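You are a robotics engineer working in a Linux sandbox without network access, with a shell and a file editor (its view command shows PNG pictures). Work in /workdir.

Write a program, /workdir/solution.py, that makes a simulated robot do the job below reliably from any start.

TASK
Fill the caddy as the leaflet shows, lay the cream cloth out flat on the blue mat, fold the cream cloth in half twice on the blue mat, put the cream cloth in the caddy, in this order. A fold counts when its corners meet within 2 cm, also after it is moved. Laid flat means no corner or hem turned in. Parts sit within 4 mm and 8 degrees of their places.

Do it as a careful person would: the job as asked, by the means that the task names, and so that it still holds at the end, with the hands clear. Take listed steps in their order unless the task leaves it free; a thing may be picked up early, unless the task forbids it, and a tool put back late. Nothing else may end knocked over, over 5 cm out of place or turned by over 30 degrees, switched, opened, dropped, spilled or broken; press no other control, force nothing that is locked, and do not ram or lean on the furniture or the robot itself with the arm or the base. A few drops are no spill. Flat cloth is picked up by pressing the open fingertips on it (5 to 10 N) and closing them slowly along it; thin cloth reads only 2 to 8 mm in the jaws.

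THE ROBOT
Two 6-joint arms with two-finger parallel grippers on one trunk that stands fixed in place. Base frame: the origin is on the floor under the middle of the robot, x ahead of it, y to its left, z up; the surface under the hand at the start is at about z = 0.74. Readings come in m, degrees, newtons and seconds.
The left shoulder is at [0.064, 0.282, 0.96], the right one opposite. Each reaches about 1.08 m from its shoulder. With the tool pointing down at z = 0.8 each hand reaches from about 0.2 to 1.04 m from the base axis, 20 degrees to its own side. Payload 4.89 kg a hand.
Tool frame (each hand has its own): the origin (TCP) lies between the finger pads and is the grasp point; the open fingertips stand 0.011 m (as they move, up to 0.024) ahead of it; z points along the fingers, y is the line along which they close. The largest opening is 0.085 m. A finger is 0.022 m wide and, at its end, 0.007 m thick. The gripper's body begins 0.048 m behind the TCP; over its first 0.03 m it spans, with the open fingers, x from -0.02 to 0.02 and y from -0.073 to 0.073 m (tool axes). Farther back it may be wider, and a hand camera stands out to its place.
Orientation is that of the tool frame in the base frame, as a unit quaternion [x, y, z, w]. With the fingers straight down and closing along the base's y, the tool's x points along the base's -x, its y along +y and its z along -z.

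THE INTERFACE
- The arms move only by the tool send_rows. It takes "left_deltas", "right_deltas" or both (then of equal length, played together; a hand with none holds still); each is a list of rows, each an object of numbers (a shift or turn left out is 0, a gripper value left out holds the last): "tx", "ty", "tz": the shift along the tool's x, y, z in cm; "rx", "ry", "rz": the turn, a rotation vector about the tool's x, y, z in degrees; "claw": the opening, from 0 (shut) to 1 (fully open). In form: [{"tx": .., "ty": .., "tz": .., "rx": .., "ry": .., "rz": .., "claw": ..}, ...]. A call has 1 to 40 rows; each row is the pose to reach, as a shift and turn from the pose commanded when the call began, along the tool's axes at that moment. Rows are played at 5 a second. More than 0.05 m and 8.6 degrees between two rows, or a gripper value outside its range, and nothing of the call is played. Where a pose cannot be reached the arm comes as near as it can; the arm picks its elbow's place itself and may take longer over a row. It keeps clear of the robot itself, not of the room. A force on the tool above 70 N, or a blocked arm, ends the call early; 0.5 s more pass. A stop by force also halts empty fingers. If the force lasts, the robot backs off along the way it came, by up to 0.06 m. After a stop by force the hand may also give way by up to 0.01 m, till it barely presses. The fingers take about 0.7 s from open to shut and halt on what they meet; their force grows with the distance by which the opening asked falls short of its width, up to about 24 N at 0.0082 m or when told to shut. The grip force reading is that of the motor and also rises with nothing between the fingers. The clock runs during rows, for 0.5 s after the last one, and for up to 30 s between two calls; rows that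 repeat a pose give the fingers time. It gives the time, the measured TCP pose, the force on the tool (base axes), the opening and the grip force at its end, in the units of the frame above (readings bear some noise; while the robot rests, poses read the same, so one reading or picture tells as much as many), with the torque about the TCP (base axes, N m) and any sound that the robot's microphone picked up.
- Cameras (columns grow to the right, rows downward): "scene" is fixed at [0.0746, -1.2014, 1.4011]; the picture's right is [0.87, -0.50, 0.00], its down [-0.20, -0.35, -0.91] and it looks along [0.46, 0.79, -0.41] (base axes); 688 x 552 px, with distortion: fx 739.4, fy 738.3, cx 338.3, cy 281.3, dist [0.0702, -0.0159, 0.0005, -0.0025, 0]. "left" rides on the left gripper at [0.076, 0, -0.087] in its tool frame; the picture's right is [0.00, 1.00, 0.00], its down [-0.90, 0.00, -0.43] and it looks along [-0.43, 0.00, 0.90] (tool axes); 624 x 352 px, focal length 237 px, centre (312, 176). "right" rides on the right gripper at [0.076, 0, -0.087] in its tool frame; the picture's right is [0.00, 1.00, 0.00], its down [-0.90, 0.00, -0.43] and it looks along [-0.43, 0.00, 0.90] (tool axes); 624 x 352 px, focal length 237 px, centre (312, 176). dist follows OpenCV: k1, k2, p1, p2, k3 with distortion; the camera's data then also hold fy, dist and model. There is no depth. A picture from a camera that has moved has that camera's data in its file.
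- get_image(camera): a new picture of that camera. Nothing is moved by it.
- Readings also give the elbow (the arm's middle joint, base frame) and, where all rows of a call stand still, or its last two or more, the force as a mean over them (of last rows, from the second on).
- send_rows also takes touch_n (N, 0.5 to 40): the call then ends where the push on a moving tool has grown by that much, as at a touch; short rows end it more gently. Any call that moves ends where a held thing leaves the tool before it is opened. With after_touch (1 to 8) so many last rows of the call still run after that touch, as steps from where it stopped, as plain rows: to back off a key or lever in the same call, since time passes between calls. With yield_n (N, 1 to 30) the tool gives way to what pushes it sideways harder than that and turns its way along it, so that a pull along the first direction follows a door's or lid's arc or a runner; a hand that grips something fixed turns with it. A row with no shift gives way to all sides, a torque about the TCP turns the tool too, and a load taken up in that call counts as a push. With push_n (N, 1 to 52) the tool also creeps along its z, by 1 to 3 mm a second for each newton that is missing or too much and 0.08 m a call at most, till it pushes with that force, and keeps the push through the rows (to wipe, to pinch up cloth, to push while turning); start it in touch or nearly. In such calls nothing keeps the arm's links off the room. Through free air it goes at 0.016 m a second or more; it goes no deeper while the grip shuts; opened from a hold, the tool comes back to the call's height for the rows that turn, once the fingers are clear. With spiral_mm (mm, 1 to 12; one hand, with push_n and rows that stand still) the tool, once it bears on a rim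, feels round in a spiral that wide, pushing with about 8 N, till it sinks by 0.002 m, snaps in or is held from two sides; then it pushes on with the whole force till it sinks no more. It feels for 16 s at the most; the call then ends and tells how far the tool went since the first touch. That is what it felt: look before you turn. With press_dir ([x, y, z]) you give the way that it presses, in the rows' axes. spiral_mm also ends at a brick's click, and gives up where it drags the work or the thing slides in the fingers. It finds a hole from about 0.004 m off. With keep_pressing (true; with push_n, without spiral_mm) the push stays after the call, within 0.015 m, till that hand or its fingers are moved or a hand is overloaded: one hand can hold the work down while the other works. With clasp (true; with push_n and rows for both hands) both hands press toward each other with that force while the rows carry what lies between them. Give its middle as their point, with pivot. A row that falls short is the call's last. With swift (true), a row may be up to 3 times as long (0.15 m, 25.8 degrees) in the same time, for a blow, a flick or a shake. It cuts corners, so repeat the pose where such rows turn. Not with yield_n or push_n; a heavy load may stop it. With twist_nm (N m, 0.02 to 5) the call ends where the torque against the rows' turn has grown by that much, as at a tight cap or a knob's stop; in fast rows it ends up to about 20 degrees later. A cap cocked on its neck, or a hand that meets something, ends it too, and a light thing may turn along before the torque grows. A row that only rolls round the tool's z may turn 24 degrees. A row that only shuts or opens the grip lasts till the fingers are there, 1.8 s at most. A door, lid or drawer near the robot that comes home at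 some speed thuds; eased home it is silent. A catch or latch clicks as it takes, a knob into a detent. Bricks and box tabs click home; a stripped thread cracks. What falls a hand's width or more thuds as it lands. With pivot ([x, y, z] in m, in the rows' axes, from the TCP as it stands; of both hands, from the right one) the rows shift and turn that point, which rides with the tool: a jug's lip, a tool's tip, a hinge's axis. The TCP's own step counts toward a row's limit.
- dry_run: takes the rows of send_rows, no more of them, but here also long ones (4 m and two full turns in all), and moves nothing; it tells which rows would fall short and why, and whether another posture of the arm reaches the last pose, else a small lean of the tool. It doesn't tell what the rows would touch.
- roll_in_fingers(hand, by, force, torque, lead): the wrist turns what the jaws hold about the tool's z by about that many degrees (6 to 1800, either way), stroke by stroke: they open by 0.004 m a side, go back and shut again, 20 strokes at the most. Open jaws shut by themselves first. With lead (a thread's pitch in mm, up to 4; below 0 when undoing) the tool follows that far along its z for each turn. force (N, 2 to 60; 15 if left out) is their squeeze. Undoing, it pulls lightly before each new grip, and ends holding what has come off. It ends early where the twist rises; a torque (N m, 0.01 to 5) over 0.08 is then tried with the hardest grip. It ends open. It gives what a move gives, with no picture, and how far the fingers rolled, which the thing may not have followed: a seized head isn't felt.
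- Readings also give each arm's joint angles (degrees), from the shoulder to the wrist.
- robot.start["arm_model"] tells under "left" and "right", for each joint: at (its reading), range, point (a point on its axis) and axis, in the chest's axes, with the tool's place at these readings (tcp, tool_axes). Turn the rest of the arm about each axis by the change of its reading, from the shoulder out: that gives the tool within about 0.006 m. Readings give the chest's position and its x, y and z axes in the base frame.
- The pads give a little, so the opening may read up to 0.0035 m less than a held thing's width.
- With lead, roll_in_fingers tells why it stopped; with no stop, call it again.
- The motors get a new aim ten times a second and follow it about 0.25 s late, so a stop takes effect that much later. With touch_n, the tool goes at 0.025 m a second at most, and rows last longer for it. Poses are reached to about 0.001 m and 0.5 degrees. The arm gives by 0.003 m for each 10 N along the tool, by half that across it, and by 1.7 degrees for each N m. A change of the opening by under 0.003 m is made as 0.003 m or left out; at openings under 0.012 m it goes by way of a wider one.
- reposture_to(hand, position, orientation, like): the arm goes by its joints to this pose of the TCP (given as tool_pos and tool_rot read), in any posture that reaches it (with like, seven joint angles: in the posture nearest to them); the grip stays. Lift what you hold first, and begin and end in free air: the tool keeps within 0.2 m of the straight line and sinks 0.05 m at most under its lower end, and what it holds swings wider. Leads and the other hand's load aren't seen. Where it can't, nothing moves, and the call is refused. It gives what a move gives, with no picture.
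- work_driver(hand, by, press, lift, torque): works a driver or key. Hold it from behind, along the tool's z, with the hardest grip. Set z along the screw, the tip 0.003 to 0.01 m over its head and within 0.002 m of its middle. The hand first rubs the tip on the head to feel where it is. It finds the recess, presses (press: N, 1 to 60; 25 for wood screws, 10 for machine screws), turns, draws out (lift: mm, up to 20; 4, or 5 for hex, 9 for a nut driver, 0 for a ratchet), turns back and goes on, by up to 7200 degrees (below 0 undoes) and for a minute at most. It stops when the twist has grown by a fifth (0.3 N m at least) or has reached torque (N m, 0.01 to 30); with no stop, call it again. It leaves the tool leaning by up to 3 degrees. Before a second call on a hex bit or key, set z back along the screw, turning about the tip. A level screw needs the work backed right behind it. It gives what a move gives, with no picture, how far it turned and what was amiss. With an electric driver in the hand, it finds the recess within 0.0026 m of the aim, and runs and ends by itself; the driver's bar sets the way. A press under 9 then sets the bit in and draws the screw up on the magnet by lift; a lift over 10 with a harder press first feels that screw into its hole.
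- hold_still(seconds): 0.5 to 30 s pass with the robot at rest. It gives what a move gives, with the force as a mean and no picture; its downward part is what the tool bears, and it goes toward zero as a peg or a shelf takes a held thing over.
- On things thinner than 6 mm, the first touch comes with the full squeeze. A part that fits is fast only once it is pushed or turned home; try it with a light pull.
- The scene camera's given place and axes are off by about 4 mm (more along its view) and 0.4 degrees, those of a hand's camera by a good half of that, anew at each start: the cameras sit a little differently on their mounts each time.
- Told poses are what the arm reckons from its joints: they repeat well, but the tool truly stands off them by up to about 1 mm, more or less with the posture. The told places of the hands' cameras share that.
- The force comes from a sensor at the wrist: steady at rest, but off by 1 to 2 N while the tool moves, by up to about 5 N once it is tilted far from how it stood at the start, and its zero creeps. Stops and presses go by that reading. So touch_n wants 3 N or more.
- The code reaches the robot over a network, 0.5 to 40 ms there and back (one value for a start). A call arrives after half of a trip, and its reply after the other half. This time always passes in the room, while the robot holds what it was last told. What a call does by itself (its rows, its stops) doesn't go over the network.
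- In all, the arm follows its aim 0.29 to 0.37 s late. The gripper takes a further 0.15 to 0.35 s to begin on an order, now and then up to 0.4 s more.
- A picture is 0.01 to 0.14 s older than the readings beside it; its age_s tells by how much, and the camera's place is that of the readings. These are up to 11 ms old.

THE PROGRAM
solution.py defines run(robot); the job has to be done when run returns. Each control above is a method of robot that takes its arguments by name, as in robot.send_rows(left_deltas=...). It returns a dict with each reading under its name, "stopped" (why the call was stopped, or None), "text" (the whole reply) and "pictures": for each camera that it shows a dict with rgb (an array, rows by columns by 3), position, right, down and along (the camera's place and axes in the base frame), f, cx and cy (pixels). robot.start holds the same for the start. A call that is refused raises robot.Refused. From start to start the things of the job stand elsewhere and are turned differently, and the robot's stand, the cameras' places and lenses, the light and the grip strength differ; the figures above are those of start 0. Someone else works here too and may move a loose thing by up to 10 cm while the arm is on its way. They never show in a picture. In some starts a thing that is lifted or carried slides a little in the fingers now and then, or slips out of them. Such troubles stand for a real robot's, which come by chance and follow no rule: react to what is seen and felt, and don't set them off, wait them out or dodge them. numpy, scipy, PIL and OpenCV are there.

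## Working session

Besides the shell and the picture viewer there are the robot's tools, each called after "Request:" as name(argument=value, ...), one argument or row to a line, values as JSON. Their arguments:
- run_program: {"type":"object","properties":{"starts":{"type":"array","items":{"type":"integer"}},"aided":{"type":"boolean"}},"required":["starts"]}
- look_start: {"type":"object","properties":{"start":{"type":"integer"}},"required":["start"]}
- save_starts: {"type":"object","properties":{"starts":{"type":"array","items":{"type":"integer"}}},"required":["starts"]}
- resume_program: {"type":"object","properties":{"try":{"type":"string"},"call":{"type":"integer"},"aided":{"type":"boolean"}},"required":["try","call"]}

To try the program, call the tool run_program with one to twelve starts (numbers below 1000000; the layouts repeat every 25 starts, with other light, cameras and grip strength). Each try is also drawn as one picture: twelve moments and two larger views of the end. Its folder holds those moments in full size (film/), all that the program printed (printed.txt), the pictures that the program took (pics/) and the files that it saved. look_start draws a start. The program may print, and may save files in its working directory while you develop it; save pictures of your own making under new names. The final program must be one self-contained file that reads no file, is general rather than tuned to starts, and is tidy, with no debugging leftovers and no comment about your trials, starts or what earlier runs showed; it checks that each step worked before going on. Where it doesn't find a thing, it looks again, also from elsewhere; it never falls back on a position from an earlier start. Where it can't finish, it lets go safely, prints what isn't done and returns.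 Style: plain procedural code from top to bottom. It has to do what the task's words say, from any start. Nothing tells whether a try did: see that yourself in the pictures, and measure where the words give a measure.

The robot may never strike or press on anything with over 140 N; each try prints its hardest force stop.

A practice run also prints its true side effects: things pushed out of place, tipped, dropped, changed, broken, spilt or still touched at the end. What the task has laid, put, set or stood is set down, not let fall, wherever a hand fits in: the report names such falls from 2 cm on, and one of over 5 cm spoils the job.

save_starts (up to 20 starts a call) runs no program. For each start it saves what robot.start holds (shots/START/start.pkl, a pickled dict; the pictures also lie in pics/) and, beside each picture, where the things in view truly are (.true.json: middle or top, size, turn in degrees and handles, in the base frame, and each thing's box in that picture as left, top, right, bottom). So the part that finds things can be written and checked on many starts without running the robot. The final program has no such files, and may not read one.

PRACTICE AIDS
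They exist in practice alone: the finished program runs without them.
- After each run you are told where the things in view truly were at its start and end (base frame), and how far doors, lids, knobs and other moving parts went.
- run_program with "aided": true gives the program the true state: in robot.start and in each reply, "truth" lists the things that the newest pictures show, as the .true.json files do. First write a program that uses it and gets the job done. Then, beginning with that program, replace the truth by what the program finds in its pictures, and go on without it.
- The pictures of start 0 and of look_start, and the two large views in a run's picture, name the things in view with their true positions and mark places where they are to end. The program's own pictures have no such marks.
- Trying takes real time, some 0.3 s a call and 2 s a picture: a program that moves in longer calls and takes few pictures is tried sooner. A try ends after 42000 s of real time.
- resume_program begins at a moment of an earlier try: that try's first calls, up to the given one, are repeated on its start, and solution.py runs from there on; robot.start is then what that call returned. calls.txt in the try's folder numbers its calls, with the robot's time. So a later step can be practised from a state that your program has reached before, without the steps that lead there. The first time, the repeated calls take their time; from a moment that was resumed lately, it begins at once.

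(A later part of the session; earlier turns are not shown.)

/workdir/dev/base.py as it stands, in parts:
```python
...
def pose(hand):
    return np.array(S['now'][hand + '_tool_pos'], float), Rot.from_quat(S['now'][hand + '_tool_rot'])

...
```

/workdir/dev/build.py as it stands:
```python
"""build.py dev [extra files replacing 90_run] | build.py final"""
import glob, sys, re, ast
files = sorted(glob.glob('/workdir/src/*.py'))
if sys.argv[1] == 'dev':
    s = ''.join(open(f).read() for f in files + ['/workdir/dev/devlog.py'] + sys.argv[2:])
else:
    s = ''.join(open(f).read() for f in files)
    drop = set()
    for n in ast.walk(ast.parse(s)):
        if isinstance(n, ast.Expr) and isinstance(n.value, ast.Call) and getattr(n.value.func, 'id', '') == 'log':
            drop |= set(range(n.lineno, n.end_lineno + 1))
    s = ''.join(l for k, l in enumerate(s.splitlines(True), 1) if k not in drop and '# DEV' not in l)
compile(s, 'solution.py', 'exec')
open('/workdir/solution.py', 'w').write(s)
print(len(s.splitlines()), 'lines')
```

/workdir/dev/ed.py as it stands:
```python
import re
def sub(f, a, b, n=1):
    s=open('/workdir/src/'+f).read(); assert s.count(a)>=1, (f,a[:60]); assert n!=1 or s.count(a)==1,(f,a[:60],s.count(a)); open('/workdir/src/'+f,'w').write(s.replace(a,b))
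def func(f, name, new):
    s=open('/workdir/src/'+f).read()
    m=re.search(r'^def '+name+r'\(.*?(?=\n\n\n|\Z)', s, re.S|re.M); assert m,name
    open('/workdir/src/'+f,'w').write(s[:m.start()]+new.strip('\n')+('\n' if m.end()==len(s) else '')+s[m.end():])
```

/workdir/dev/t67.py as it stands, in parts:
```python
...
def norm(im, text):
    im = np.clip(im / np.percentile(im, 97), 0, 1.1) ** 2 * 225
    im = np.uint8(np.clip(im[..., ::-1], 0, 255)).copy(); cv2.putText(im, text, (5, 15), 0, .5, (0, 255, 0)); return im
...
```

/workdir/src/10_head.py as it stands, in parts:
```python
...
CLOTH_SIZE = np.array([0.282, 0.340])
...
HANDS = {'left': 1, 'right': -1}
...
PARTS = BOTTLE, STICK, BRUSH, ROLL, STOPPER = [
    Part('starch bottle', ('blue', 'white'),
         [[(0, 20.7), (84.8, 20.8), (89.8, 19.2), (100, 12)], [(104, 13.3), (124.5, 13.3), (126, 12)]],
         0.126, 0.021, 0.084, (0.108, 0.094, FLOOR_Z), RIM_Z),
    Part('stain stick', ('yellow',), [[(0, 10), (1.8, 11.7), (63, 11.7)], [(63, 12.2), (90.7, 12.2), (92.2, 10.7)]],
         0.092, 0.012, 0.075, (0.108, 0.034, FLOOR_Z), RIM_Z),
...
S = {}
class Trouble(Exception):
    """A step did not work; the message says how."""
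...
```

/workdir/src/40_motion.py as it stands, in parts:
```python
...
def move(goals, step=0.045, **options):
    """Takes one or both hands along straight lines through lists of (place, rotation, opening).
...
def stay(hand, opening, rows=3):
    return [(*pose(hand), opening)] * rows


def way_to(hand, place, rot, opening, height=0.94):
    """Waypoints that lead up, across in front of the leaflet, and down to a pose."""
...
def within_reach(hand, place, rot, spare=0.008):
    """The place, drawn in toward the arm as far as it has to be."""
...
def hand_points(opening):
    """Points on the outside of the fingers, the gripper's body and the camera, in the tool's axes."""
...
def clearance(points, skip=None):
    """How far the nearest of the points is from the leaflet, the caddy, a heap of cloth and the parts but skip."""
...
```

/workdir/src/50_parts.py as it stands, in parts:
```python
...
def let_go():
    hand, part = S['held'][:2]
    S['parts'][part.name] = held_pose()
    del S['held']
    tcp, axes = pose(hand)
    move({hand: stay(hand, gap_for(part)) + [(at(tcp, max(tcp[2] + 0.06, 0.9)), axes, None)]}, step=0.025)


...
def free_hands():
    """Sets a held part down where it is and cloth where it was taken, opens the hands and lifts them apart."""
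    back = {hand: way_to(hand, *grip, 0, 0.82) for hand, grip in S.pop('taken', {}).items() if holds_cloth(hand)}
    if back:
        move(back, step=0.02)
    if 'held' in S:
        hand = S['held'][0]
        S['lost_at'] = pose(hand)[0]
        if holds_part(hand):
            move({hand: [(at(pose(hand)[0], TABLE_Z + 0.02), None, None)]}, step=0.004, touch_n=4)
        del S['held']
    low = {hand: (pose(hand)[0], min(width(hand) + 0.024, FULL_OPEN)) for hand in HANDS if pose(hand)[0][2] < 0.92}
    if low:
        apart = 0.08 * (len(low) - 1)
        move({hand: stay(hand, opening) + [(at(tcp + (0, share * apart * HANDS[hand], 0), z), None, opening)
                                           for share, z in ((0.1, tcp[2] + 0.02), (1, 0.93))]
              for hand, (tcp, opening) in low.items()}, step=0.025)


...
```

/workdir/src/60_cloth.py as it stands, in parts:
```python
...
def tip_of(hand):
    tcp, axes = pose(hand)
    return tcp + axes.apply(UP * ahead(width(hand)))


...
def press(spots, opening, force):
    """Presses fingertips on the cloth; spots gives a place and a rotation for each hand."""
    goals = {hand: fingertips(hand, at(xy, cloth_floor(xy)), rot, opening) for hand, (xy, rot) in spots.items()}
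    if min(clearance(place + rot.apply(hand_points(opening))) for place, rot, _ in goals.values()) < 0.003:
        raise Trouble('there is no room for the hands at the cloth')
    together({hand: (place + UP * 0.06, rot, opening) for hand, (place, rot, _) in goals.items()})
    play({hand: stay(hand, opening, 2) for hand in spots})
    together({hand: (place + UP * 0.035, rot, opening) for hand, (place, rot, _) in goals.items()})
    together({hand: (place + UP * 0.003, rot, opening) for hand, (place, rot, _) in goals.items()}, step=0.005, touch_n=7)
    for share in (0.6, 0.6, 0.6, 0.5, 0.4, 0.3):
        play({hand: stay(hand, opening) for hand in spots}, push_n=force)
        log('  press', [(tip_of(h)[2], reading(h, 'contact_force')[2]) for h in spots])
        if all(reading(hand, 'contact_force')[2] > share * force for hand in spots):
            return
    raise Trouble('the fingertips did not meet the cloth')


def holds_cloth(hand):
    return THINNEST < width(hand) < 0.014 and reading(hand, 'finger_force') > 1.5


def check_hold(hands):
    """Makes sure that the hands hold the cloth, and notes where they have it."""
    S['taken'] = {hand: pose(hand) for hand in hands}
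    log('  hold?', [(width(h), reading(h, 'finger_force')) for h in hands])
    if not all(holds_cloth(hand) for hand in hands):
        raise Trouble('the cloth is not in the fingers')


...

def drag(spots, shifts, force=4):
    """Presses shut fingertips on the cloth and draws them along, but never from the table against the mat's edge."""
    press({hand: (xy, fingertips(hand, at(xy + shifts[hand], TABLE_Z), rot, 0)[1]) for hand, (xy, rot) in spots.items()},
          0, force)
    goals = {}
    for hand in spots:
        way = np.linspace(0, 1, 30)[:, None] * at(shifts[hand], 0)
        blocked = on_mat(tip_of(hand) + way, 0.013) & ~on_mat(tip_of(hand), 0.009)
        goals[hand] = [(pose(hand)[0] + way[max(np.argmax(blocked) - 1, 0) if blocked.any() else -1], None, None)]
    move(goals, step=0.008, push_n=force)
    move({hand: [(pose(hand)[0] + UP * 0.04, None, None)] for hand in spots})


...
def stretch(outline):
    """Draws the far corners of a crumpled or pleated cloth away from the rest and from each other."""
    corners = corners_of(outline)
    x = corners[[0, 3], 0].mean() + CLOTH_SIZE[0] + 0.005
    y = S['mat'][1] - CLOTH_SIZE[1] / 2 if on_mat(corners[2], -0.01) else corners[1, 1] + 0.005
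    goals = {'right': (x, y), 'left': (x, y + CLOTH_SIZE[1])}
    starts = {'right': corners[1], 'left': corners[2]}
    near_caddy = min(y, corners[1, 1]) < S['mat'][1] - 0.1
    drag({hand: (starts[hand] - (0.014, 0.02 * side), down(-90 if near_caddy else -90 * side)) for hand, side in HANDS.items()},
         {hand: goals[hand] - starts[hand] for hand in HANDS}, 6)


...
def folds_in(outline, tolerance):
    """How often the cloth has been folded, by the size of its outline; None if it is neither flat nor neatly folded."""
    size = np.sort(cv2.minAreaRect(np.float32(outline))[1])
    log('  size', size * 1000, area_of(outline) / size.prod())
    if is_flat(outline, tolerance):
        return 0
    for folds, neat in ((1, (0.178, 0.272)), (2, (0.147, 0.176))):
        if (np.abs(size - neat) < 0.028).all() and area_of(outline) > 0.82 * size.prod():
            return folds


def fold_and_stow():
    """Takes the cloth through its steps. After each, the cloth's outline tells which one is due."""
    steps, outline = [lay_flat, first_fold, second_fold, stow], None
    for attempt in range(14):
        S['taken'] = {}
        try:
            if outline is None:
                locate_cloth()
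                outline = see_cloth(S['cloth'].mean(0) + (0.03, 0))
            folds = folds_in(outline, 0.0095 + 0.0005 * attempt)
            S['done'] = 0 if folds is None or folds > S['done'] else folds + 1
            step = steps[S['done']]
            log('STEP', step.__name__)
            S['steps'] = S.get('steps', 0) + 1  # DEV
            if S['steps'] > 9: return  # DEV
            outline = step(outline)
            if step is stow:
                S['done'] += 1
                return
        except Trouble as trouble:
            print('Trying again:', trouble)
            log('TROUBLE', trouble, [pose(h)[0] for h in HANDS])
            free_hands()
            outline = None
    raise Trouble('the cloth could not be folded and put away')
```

```bash
cd /workdir; cat > /tmp/e.py <<'E'
exec(open('/workdir/dev/ed.py').read())
sub('60_cloth.py', """    \"\"\"Makes sure that the hands hold the cloth, and notes where they have it.\"\"\"
    S['taken'] = {hand: pose(hand) for hand in hands}
""", "")
sub('60_cloth.py', """        S['taken'] = {}
""", "")
sub('50_parts.py', '''    """Sets a held part down where it is and cloth where it was taken, opens the hands and lifts them apart."""
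    back = {hand: way_to(hand, *grip, 0, 0.82) for hand, grip in S.pop('taken', {}).items() if holds_cloth(hand)}
    if back:
        move(back, step=0.02)
''', '''    """Sets down what is held, opens the hands and lifts them apart."""
''')
sub('50_parts.py', """        del S['held']
    low = """, """        del S['held']
    elif S['filled'] == len(PARTS):
        lower_cloth()
    low = """)
sub('60_cloth.py', """def drag(spots""", '''def lower_cloth():
    """Lowers cloth that hangs in either hand onto the table, well away from its edge."""
    tips = [tip_of(hand) for hand in HANDS if holds_cloth(hand) and tip_of(hand)[2] > 0.81]
    if tips:
        x, _, z = np.mean(tips, 0)
        shifts = [(max(S['edge'] + 0.13 - x, 0), 0, rise) for rise in (0, 0.785 - z)]
        move({hand: [(within_reach(hand, pose(hand)[0] + shift, pose(hand)[1], 0), None, None) for shift in shifts]
              for hand in HANDS}, step=0.02)


def drag(spots''')
sub('60_cloth.py', """    if min(clearance(place + rot.apply(hand_points(opening))) for place, rot, _ in goals.values()) < 0.003:
        raise Trouble('there is no room for the hands at the cloth')
""", """    room = min(clearance(place + rot.apply(hand_points(opening))) for place, rot, _ in goals.values())
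    if room < 0.003 or len(spots) > 1 and np.linalg.norm(spots['left'][0] - spots['right'][0]) < 0.175:
        raise Trouble('there is no room for the hands at the cloth')
""")
sub('60_cloth.py', """    goals = {'right': (x, y), 'left': (x, y + CLOTH_SIZE[1])}
""", """    x, y = np.minimum((x, y), S['mat'][:2] + (0.15, 0.23))
    goals = {'right': (x, y), 'left': (x, y + CLOTH_SIZE[1])}
""")
sub('60_cloth.py', "(2, (0.147, 0.176))", "(2, (0.142, 0.176))")
E
python3 /tmp/e.py; grep -n "taken\|lower_cloth\|0.175\|0.142" src/*.py
cat > dev/c4.py <<'E'

LOSS = {255: ('lay_out', 'left', 7), 257: ('lay_out', 'right', 16), 258: ('first_fold', 'left', 6), 259: ('first_fold', 'right', 3),
        260: ('second_fold', 'left', 7), 261: ('second_fold', 'right', 3), 263: ('second_fold', 'right', 14), 264: ('take_folded', 'right', 1)}
_play, _check = play, check_hold
def check_hold(hands):
    _check(hands)
    import inspect
    loss = LOSS.get(int(os.getcwd().split('start')[-1]))
    if loss and not S.get('lost') and loss[0] in [f.function for f in inspect.stack()]:
        S['arm'] = loss
def play(paths, **options):
    loss = S.pop('arm', None)
    if loss:
        S['lost'] = True
        _play({h: p[:loss[2]] for h, p in paths.items()}, **options)
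        _play({loss[1]: stay(loss[1], 0.02, 4)})
        raise Trouble('test: one hand was opened')
    return _play(paths, **options)
E
python3 dev/build.py dev dev/c4.py
```

```text
src/50_parts.py:338:        lower_cloth()
src/60_cloth.py:29:    if room < 0.003 or len(spots) > 1 and np.linalg.norm(spots['left'][0] - spots['right'][0]) < 0.175:
src/60_cloth.py:69:def lower_cloth():
src/60_cloth.py:322:    raise Trouble("the folded cloth could not be taken at the table's edge")
src/60_cloth.py:360:    for folds, neat in ((1, (0.178, 0.272)), (2, (0.142, 0.176))):
1658 lines
```

Request:
run_program(
  starts=[255,257,258,259,260,261,263,264],
  aided=true,
)

```text
start 255: the program ran to its end; ended at 431 s after 235 calls; force stops 0; side effects: none; picture: runs/103_start255/film.png
truly, at the start (base frame, m): blue starch bottle middle [0.745, 0.168, 0.803], turned 101.0 degrees; yellow stain stick middle [0.758, 0.246, 0.786], turned 139.0 degrees; round clothes brush middle [0.694, 0.237, 0.793], turned -69.0 degrees; green lint roll middle [0.801, 0.325, 0.79], turned 36.0 degrees; orange stopper middle [0.671, 0.323, 0.752], turned -93.0 degrees; cream cloth middle [0.519, 0.226, 0.739], its own corners [[0.395, 0.396, 0.7], [0.393, 0.056, 0.717], [0.662, 0.062, 0.745], [0.645, 0.403, 0.741]], 96% lying open; blue mat top [0.625, -0.105, 0.744], turned -90.0 degrees; caddy top [0.573, -0.475, 0.744], turned -90.0 degrees; caddy middle [0.61, -0.475, 0.772], turned -90.0 degrees
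truly, at the end (base frame, m): blue starch bottle middle [0.718, -0.382, 0.808], turned 146.0 degrees; yellow stain stick middle [0.717, -0.44, 0.791], turned -135.0 degrees; round clothes brush middle [0.718, -0.503, 0.798], turned -24.0 degrees; green lint roll middle [0.721, -0.566, 0.795], turned 82.0 degrees; orange stopper middle [0.721, -0.566, 0.843], turned 98.0 degrees; cream cloth middle [0.559, 0.132, 0.755], its own corners [[0.558, 0.288, 0.741], [0.489, 0.093, 0.748], [0.578, 0.067, 0.765], [0.563, 0.215, 0.741]], 28% lying open; blue mat top [0.625, -0.105, 0.744], turned -90.0 degrees; caddy top [0.573, -0.475, 0.744], turned -90.0 degrees; leaflet middle [0.961, -0.025, 0.873], turned -99.0 degrees
Trying again: stopped in row 16 (right hand): the held thing left the tool; the commanded pose is now the measured one
Trying again: stopped in row 22 (right hand): the held thing left the tool; the commanded pose is now the measured one
Trying again: test: one hand was opened
Trying again: there is no room for the hands at the cloth
Trying again: there is no room for the hands at the cloth
Trying again: there is no room for the hands at the cloth
Trying again: there is no room for the hands at the cloth
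Trying again: there is no room for the hands at the cloth
Trying again: there is no room for the hands at the cloth
Trying again: there is no room for the hands at the cloth
Trying again: there is no room for the hands at the cloth
Not done: lay the cloth flat; fold it once; fold it again; put it in the caddy

start 257: the program ran to its end; ended at 438 s after 235 calls; force stops 0; side effects: none; picture: runs/103_start257/film.png
truly, at the start (base frame, m): blue starch bottle middle [0.774, 0.258, 0.803], turned -73.0 degrees; yellow stain stick middle [0.764, 0.402, 0.786], turned -116.0 degrees; round clothes brush middle [0.853, 0.402, 0.793], turned 63.0 degrees; green lint roll middle [0.734, 0.169, 0.79], turned -22.0 degrees; orange stopper middle [0.87, 0.218, 0.752], turned -172.0 degrees; cream cloth middle [0.564, 0.284, 0.738], its own corners [[0.443, 0.468, 0.712], [0.446, 0.127, 0.695], [0.69, 0.106, 0.741], [0.705, 0.447, 0.741]], 95% lying open; blue mat top [0.675, -0.105, 0.744], turned -90.0 degrees; caddy top [0.623, -0.475, 0.744], turned -90.0 degrees; caddy middle [0.66, -0.475, 0.772], turned -90.0 degrees
truly, at the end (base frame, m): blue starch bottle middle [0.767, -0.382, 0.808], turned -27.0 degrees; yellow stain stick middle [0.768, -0.44, 0.791], turned -71.0 degrees; round clothes brush middle [0.769, -0.502, 0.798], turned 108.0 degrees; green lint roll middle [0.772, -0.566, 0.795], turned 18.0 degrees; orange stopper middle [0.771, -0.567, 0.843], turned -127.0 degrees; cream cloth middle [0.557, 0.132, 0.756], its own corners [[0.595, 0.226, 0.741], [0.54, -0.009, 0.747], [0.564, 0.081, 0.745], [0.612, 0.187, 0.757]], 28% lying open; blue mat top [0.675, -0.105, 0.744], turned -90.0 degrees; caddy top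 [0.623, -0.475, 0.744], turned -90.0 degrees
Trying again: stopped in row 10 (left hand): the held thing left the tool; the commanded pose is now the measured one
Trying again: the stopper is not in the fingers
Trying again: test: one hand was opened
Trying again: there is no room for the hands at the cloth
Trying again: there is no room for the hands at the cloth
Trying again: there is no room for the hands at the cloth
Trying again: there is no room for the hands at the cloth
Trying again: there is no room for the hands at the cloth
Trying again: there is no room for the hands at the cloth
Trying again: there is no room for the hands at the cloth
Trying again: there is no room for the hands at the cloth
Not done: lay the cloth flat; fold it once; fold it again; put it in the caddy

start 258: the program ran to its end; ended at 485 s after 261 calls; force stops 0; side effects: none; picture: runs/103_start258/film.png
truly, at the start (base frame, m): blue starch bottle middle [0.69, 0.08, 0.803], turned 168.0 degrees; yellow stain stick middle [0.706, 0.294, 0.786], turned 30.0 degrees; round clothes brush middle [0.642, 0.35, 0.794], turned -88.0 degrees; green lint roll middle [0.854, 0.265, 0.79], turned 151.0 degrees; orange stopper middle [0.759, 0.211, 0.752], turned -45.0 degrees; cream cloth middle [0.52, 0.176, 0.739], its own corners [[0.393, 0.337, 0.694], [0.394, -0.002, 0.732], [0.672, 0.019, 0.745], [0.637, 0.354, 0.74]], 98% lying open; blue mat top [0.625, -0.155, 0.744], turned -90.0 degrees; caddy top [0.573, -0.525, 0.744], turned -90.0 degrees; leaflet middle [0.953, -0.189, 0.873], turned -94.0 degrees; caddy middle [0.61, -0.525, 0.772], turned -90.0 degrees
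truly, at the end (base frame, m): blue starch bottle middle [0.718, -0.432, 0.808], turned -152.0 degrees; yellow stain stick middle [0.718, -0.491, 0.791], turned 75.0 degrees; round clothes brush middle [0.718, -0.552, 0.798], turned -40.0 degrees; green lint roll middle [0.721, -0.616, 0.795], turned -162.0 degrees; orange stopper middle [0.721, -0.616, 0.843], turned -8.0 degrees; cream cloth middle [0.654, -0.171, 0.759], its own corners [[0.506, -0.157, 0.745], [0.511, -0.17, 0.747], [0.756, -0.156, 0.756], [0.708, -0.112, 0.745]], 29% lying open; blue mat top [0.625, -0.155, 0.744], turned -90.0 degrees; caddy top [0.573, -0.525, 0.744], turned -90.0 degrees; caddy middle [0.61, -0.525, 0.772], turned -90.0 degrees; leaflet middle [0.953, -0.189, 0.873], turned -94.0 degrees
Trying again: stopped in row 8 (right hand): the held thing left the tool; the commanded pose is now the measured one
Trying again: test: one hand was opened
Trying again: there is no room for the hands at the cloth
Trying again: there is no room for the hands at the cloth
Trying again: there is no room for the hands at the cloth
Trying again: there is no room for the hands at the cloth
Trying again: there is no room for the hands at the cloth
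Trying again: there is no room for the hands at the cloth
Trying again: there is no room for the hands at the cloth
Not done: lay the cloth flat; fold it once; fold it again; put it in the caddy

start 259: the program ran to its end; ended at 564 s after 291 calls; force stops 0; side effects: none; picture: runs/103_start259/film.png
truly, at the start (base frame, m): blue starch bottle middle [0.924, 0.105, 0.803], turned -161.0 degrees; yellow stain stick middle [0.784, 0.079, 0.786], turned 73.0 degrees; round clothes brush middle [0.828, 0.22, 0.793], turned -81.0 degrees; green lint roll middle [0.817, 0.144, 0.79], turned 40.0 degrees; orange stopper middle [0.915, 0.241, 0.752], turned -5.0 degrees; cream cloth middle [0.639, 0.214, 0.74], its own corners [[0.511, 0.404, 0.741], [0.489, 0.065, 0.719], [0.758, 0.03, 0.745], [0.791, 0.37, 0.741]], 100% lying open; blue mat top [0.725, -0.155, 0.744], turned -90.0 degrees; caddy top [0.673, -0.525, 0.744], turned -90.0 degrees; caddy middle [0.71, -0.525, 0.772], turned -90.0 degrees
truly, at the end (base frame, m): blue starch bottle middle [0.819, -0.431, 0.808], turned -116.0 degrees; yellow stain stick middle [0.818, -0.49, 0.791], turned 118.0 degrees; round clothes brush middle [0.818, -0.552, 0.798], turned -36.0 degrees; green lint roll middle [0.822, -0.616, 0.795], turned 91.0 degrees; orange stopper middle [0.821, -0.616, 0.843], turned 41.0 degrees; cream cloth middle [0.677, -0.521, 0.75], its own corners [[0.659, -0.626, 0.746], [0.664, -0.622, 0.748], [0.66, -0.622, 0.746], [0.655, -0.616, 0.747]], 26% lying open; blue mat top [0.725, -0.155, 0.744], turned -90.0 degrees; caddy top [0.673, -0.525, 0.744], turned -90.0 degrees; caddy middle [0.71, -0.525, 0.772], turned -90.0 degrees
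Trying again: test: one hand was opened
Done.

start 260: the program ran to its end; ended at 558 s after 302 calls; force stops 0; side effects: pressing cloth on the floor; picture: runs/103_start260/film.png
truly, at the start (base frame, m): blue starch bottle middle [0.935, 0.313, 0.803], turned -83.0 degrees; yellow stain stick middle [0.968, 0.056, 0.786], turned -118.0 degrees; round clothes brush middle [0.963, 0.159, 0.793], turned -173.0 degrees; green lint roll middle [0.853, 0.287, 0.79], turned 57.0 degrees; orange stopper middle [0.831, 0.208, 0.752], turned -70.0 degrees; cream cloth middle [0.591, 0.257, 0.741], its own corners [[0.437, 0.417, 0.719], [0.464, 0.078, 0.741], [0.745, 0.101, 0.746], [0.709, 0.44, 0.741]], 100% lying open; blue mat top [0.675, -0.105, 0.744], turned -90.0 degrees; caddy top [0.623, -0.475, 0.744], turned -90.0 degrees
truly, at the end (base frame, m): blue starch bottle middle [0.769, -0.382, 0.808], turned -39.0 degrees; yellow stain stick middle [0.768, -0.44, 0.791], turned -75.0 degrees; round clothes brush middle [0.768, -0.502, 0.798], turned -125.0 degrees; green lint roll middle [0.771, -0.566, 0.795], turned 100.0 degrees; orange stopper middle [0.771, -0.566, 0.843], turned -25.0 degrees; cream cloth middle [0.472, -0.03, 0.011], its own corners [[0.545, -0.125, 0.005], [0.54, 0.046, 0.002], [0.368, -0.127, 0.012], [0.475, -0.12, 0.001]], 29% lying open; blue mat top [0.675, -0.105, 0.744], turned -90.0 degrees; caddy top [0.623, -0.475, 0.744], turned -90.0 degrees; caddy middle [0.66, -0.475, 0.772], turned -90.0 degrees
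Trying again: stopped in row 13 (left hand): the held thing left the tool; the commanded pose is now the measured one
Trying again: test: one hand was opened
Trying again: the folded cloth could not be taken at the table's edge
Trying again: the cloth was not found
Trying again: the cloth was not found
Trying again: the cloth was not found
Trying again: the cloth was not found
Trying again: the cloth was not found
Trying again: the cloth was not found
Trying again: the cloth was not found
Trying again: the cloth was not found
Trying again: the cloth was not found
Trying again: the cloth was not found
Stopped: the cloth could not be folded and put away
Not done: put it in the caddy

start 261: the program ran to its end; ended at 481 s after 249 calls; force stops 0; side effects: none; picture: runs/103_start261/film.png
truly, at the start (base frame, m): blue starch bottle middle [0.768, 0.124, 0.803], turned 41.0 degrees; yellow stain stick middle [0.832, 0.078, 0.786], turned 136.0 degrees; round clothes brush middle [0.819, 0.288, 0.793], turned -156.0 degrees; green lint roll middle [0.745, 0.288, 0.79], turned -86.0 degrees; orange stopper middle [0.68, 0.193, 0.752], turned -84.0 degrees; cream cloth middle [0.526, 0.208, 0.74], its own corners [[0.397, 0.397, 0.737], [0.397, 0.06, 0.699], [0.646, 0.027, 0.745], [0.677, 0.364, 0.741]], 100% lying open; blue mat top [0.625, -0.155, 0.744], turned -90.0 degrees; caddy top [0.573, -0.525, 0.744], turned -90.0 degrees; caddy middle [0.61, -0.525, 0.772], turned -90.0 degrees
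truly, at the end (base frame, m): blue starch bottle middle [0.718, -0.431, 0.808], turned 86.0 degrees; yellow stain stick middle [0.718, -0.491, 0.791], turned -178.0 degrees; round clothes brush middle [0.717, -0.552, 0.798], turned -110.0 degrees; green lint roll middle [0.721, -0.616, 0.795], turned -42.0 degrees; orange stopper middle [0.721, -0.617, 0.843], turned -38.0 degrees; cream cloth middle [0.58, -0.522, 0.749], its own corners [[0.561, -0.627, 0.747], [0.568, -0.622, 0.748], [0.561, -0.623, 0.746], [0.559, -0.621, 0.747]], 27% lying open; blue mat top [0.625, -0.155, 0.744], turned -90.0 degrees; caddy top [0.573, -0.525, 0.744], turned -90.0 degrees; caddy middle [0.61, -0.525, 0.772], turned -90.0 degrees
Trying again: test: one hand was opened
Done.

start 263: the program ran to its end; ended at 568 s after 309 calls; force stops 0; side effects: none; picture: runs/103_start263/film.png
truly, at the start (base frame, m): blue starch bottle middle [0.734, 0.417, 0.803], turned 5.0 degrees; yellow stain stick middle [0.926, 0.233, 0.786], turned 152.0 degrees; round clothes brush middle [0.882, 0.06, 0.793], turned -159.0 degrees; green lint roll middle [0.746, 0.166, 0.79], turned 144.0 degrees; orange stopper middle [0.754, 0.285, 0.752], turned 64.0 degrees; cream cloth middle [0.527, 0.241, 0.74], its own corners [[0.391, 0.423, 0.729], [0.39, 0.082, 0.713], [0.656, 0.064, 0.745], [0.668, 0.405, 0.741]], 100% lying open; blue mat top [0.625, -0.105, 0.744], turned -90.0 degrees; caddy top [0.573, -0.475, 0.744], turned -90.0 degrees; leaflet middle [0.963, -0.24, 0.873], turned -78.0 degrees
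truly, at the end (base frame, m): blue starch bottle middle [0.718, -0.381, 0.808], turned 47.0 degrees; yellow stain stick middle [0.718, -0.44, 0.791], turned -167.0 degrees; round clothes brush middle [0.718, -0.502, 0.798], turned -118.0 degrees; green lint roll middle [0.721, -0.566, 0.795], turned -169.0 degrees; orange stopper middle [0.721, -0.567, 0.843], turned 110.0 degrees; cream cloth middle [0.54, 0.042, 0.758], its own corners [[0.575, 0.104, 0.768], [0.586, 0.097, 0.761], [0.454, 0.001, 0.745], [0.463, -0.022, 0.745]], 19% lying open; blue mat top [0.625, -0.105, 0.744], turned -90.0 degrees; caddy top [0.573, -0.475, 0.744], turned -90.0 degrees; leaflet middle [0.963, -0.24, 0.873], turned -78.0 degrees
Trying again: stopped in row 8 (right hand): the held thing left the tool; the commanded pose is now the measured one
Trying again: stopped in row 6 (right hand): the held thing left the tool; the commanded pose is now the measured one
Trying again: test: one hand was opened
Trying again: there is no room for the hands at the cloth
Trying again: there is no room for the hands at the cloth
Trying again: there is no room for the hands at the cloth
Trying again: there is no room for the hands at the cloth
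Trying again: there is no room for the hands at the cloth
Not done: lay the cloth flat; fold it once; fold it again; put it in the caddy

start 264: the program ran to its end; ended at 525 s after 259 calls; force stops 0; side effects: none; picture: runs/103_start264/film.png
truly, at the start (base frame, m): blue starch bottle middle [0.949, 0.272, 0.803], turned 148.0 degrees; yellow stain stick middle [0.709, 0.385, 0.786], turned 141.0 degrees; round clothes brush middle [0.723, 0.308, 0.794], turned -139.0 degrees; green lint roll middle [0.863, 0.305, 0.79], turned 80.0 degrees; orange stopper middle [0.772, 0.221, 0.752], turned 68.0 degrees; cream cloth middle [0.575, 0.284, 0.74], its own corners [[0.44, 0.448, 0.705], [0.443, 0.111, 0.733], [0.721, 0.126, 0.745], [0.696, 0.46, 0.741]], 99% lying open; blue mat top [0.675, -0.055, 0.744], turned -90.0 degrees; caddy top [0.623, -0.425, 0.744], turned -90.0 degrees
truly, at the end (base frame, m): blue starch bottle middle [0.768, -0.331, 0.808], turned -168.0 degrees; yellow stain stick middle [0.769, -0.39, 0.791], turned -174.0 degrees; round clothes brush middle [0.768, -0.451, 0.798], turned -95.0 degrees; green lint roll middle [0.771, -0.515, 0.795], turned 126.0 degrees; orange stopper middle [0.771, -0.516, 0.843], turned 114.0 degrees; cream cloth middle [0.62, -0.408, 0.758], its own corners [[0.596, -0.525, 0.745], [0.598, -0.523, 0.764], [0.667, -0.299, 0.764], [0.63, -0.497, 0.746]], 23% lying open; blue mat top [0.675, -0.055, 0.744], turned -90.0 degrees; caddy top [0.623, -0.425, 0.744], turned -90.0 degrees; caddy middle [0.66, -0.425, 0.772], turned -90.0 degrees
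Trying again: the stopper is not in the fingers
Trying again: test: one hand was opened
Done.
```

```bash
cd /workdir; ls; ls src dev | head -150; wc -l src/*.py
```

```text
dev
pics
runs
shots
solution.py
src
start0
view
dev:
60_cloth_old.py
60_cloth_v2.py
60_cloth_v3.py
60_cloth_v4.py
60_cloth_v5.py
60_cloth_v5_planF.py
base.py
build.py
c1.py
c2.py
c3.py
c4.py
colstat.py
crop.py
devlog.py
e1.py
e10.py
e11.py
e12.py
e13.py
e14.py
e15.py
e16.py
e17.py
e18.py
e19.py
e2.py
e20.py
e21.py
e3.py
e4.py
e5.py
e6.py
e7.py
e8.py
e9.py
ed.py
f2.sh
final_090.py
g.sh
last.sh
lib.py
mk.sh
p1.py
p2.py
p3.py
p4.py
p5.py
p6.py
p7.py
p8.py
pic.py
q1.py
r1.py
s1.py
s2.py
s3.py
s4.py
s5.py
s6.py
s7.py
sheet.py
show.sh
src_ctx12
src_ctx13
src_ctx14
src_ctx15
sum.py
t1.py
t10.py
t11.py
t12.py
t13.py
t14.py
t15.py
t16.py
t17.py
t18.py
t19.py
t2.py
t20.py
t21.py
t22.py
t23.py
t24.py
t25.py
t26.py
t3.py
t4.py
t40.py
t41.py
t5.py
t50.py
t51.py
t6.py
t60.py
t61.py
t62.py
t63.py
t64.py
t65.py
t66.py
t67.py
t68.py
t69.py
t7.py
t8.py
t9.py
v.py
vs.py
z1.py
z2.py
z3.py
z4.py

src:
10_head.py
20_vision.py
30_findparts.py
35_findcloth.py
40_motion.py
50_parts.py
60_cloth.py
90_run.py
  103 src/10_head.py
  244 src/20_vision.py
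  193 src/30_findparts.py
   60 src/35_findcloth.py
  158 src/40_motion.py
  395 src/50_parts.py
  388 src/60_cloth.py
   20 src/90_run.py
 1561 total
```

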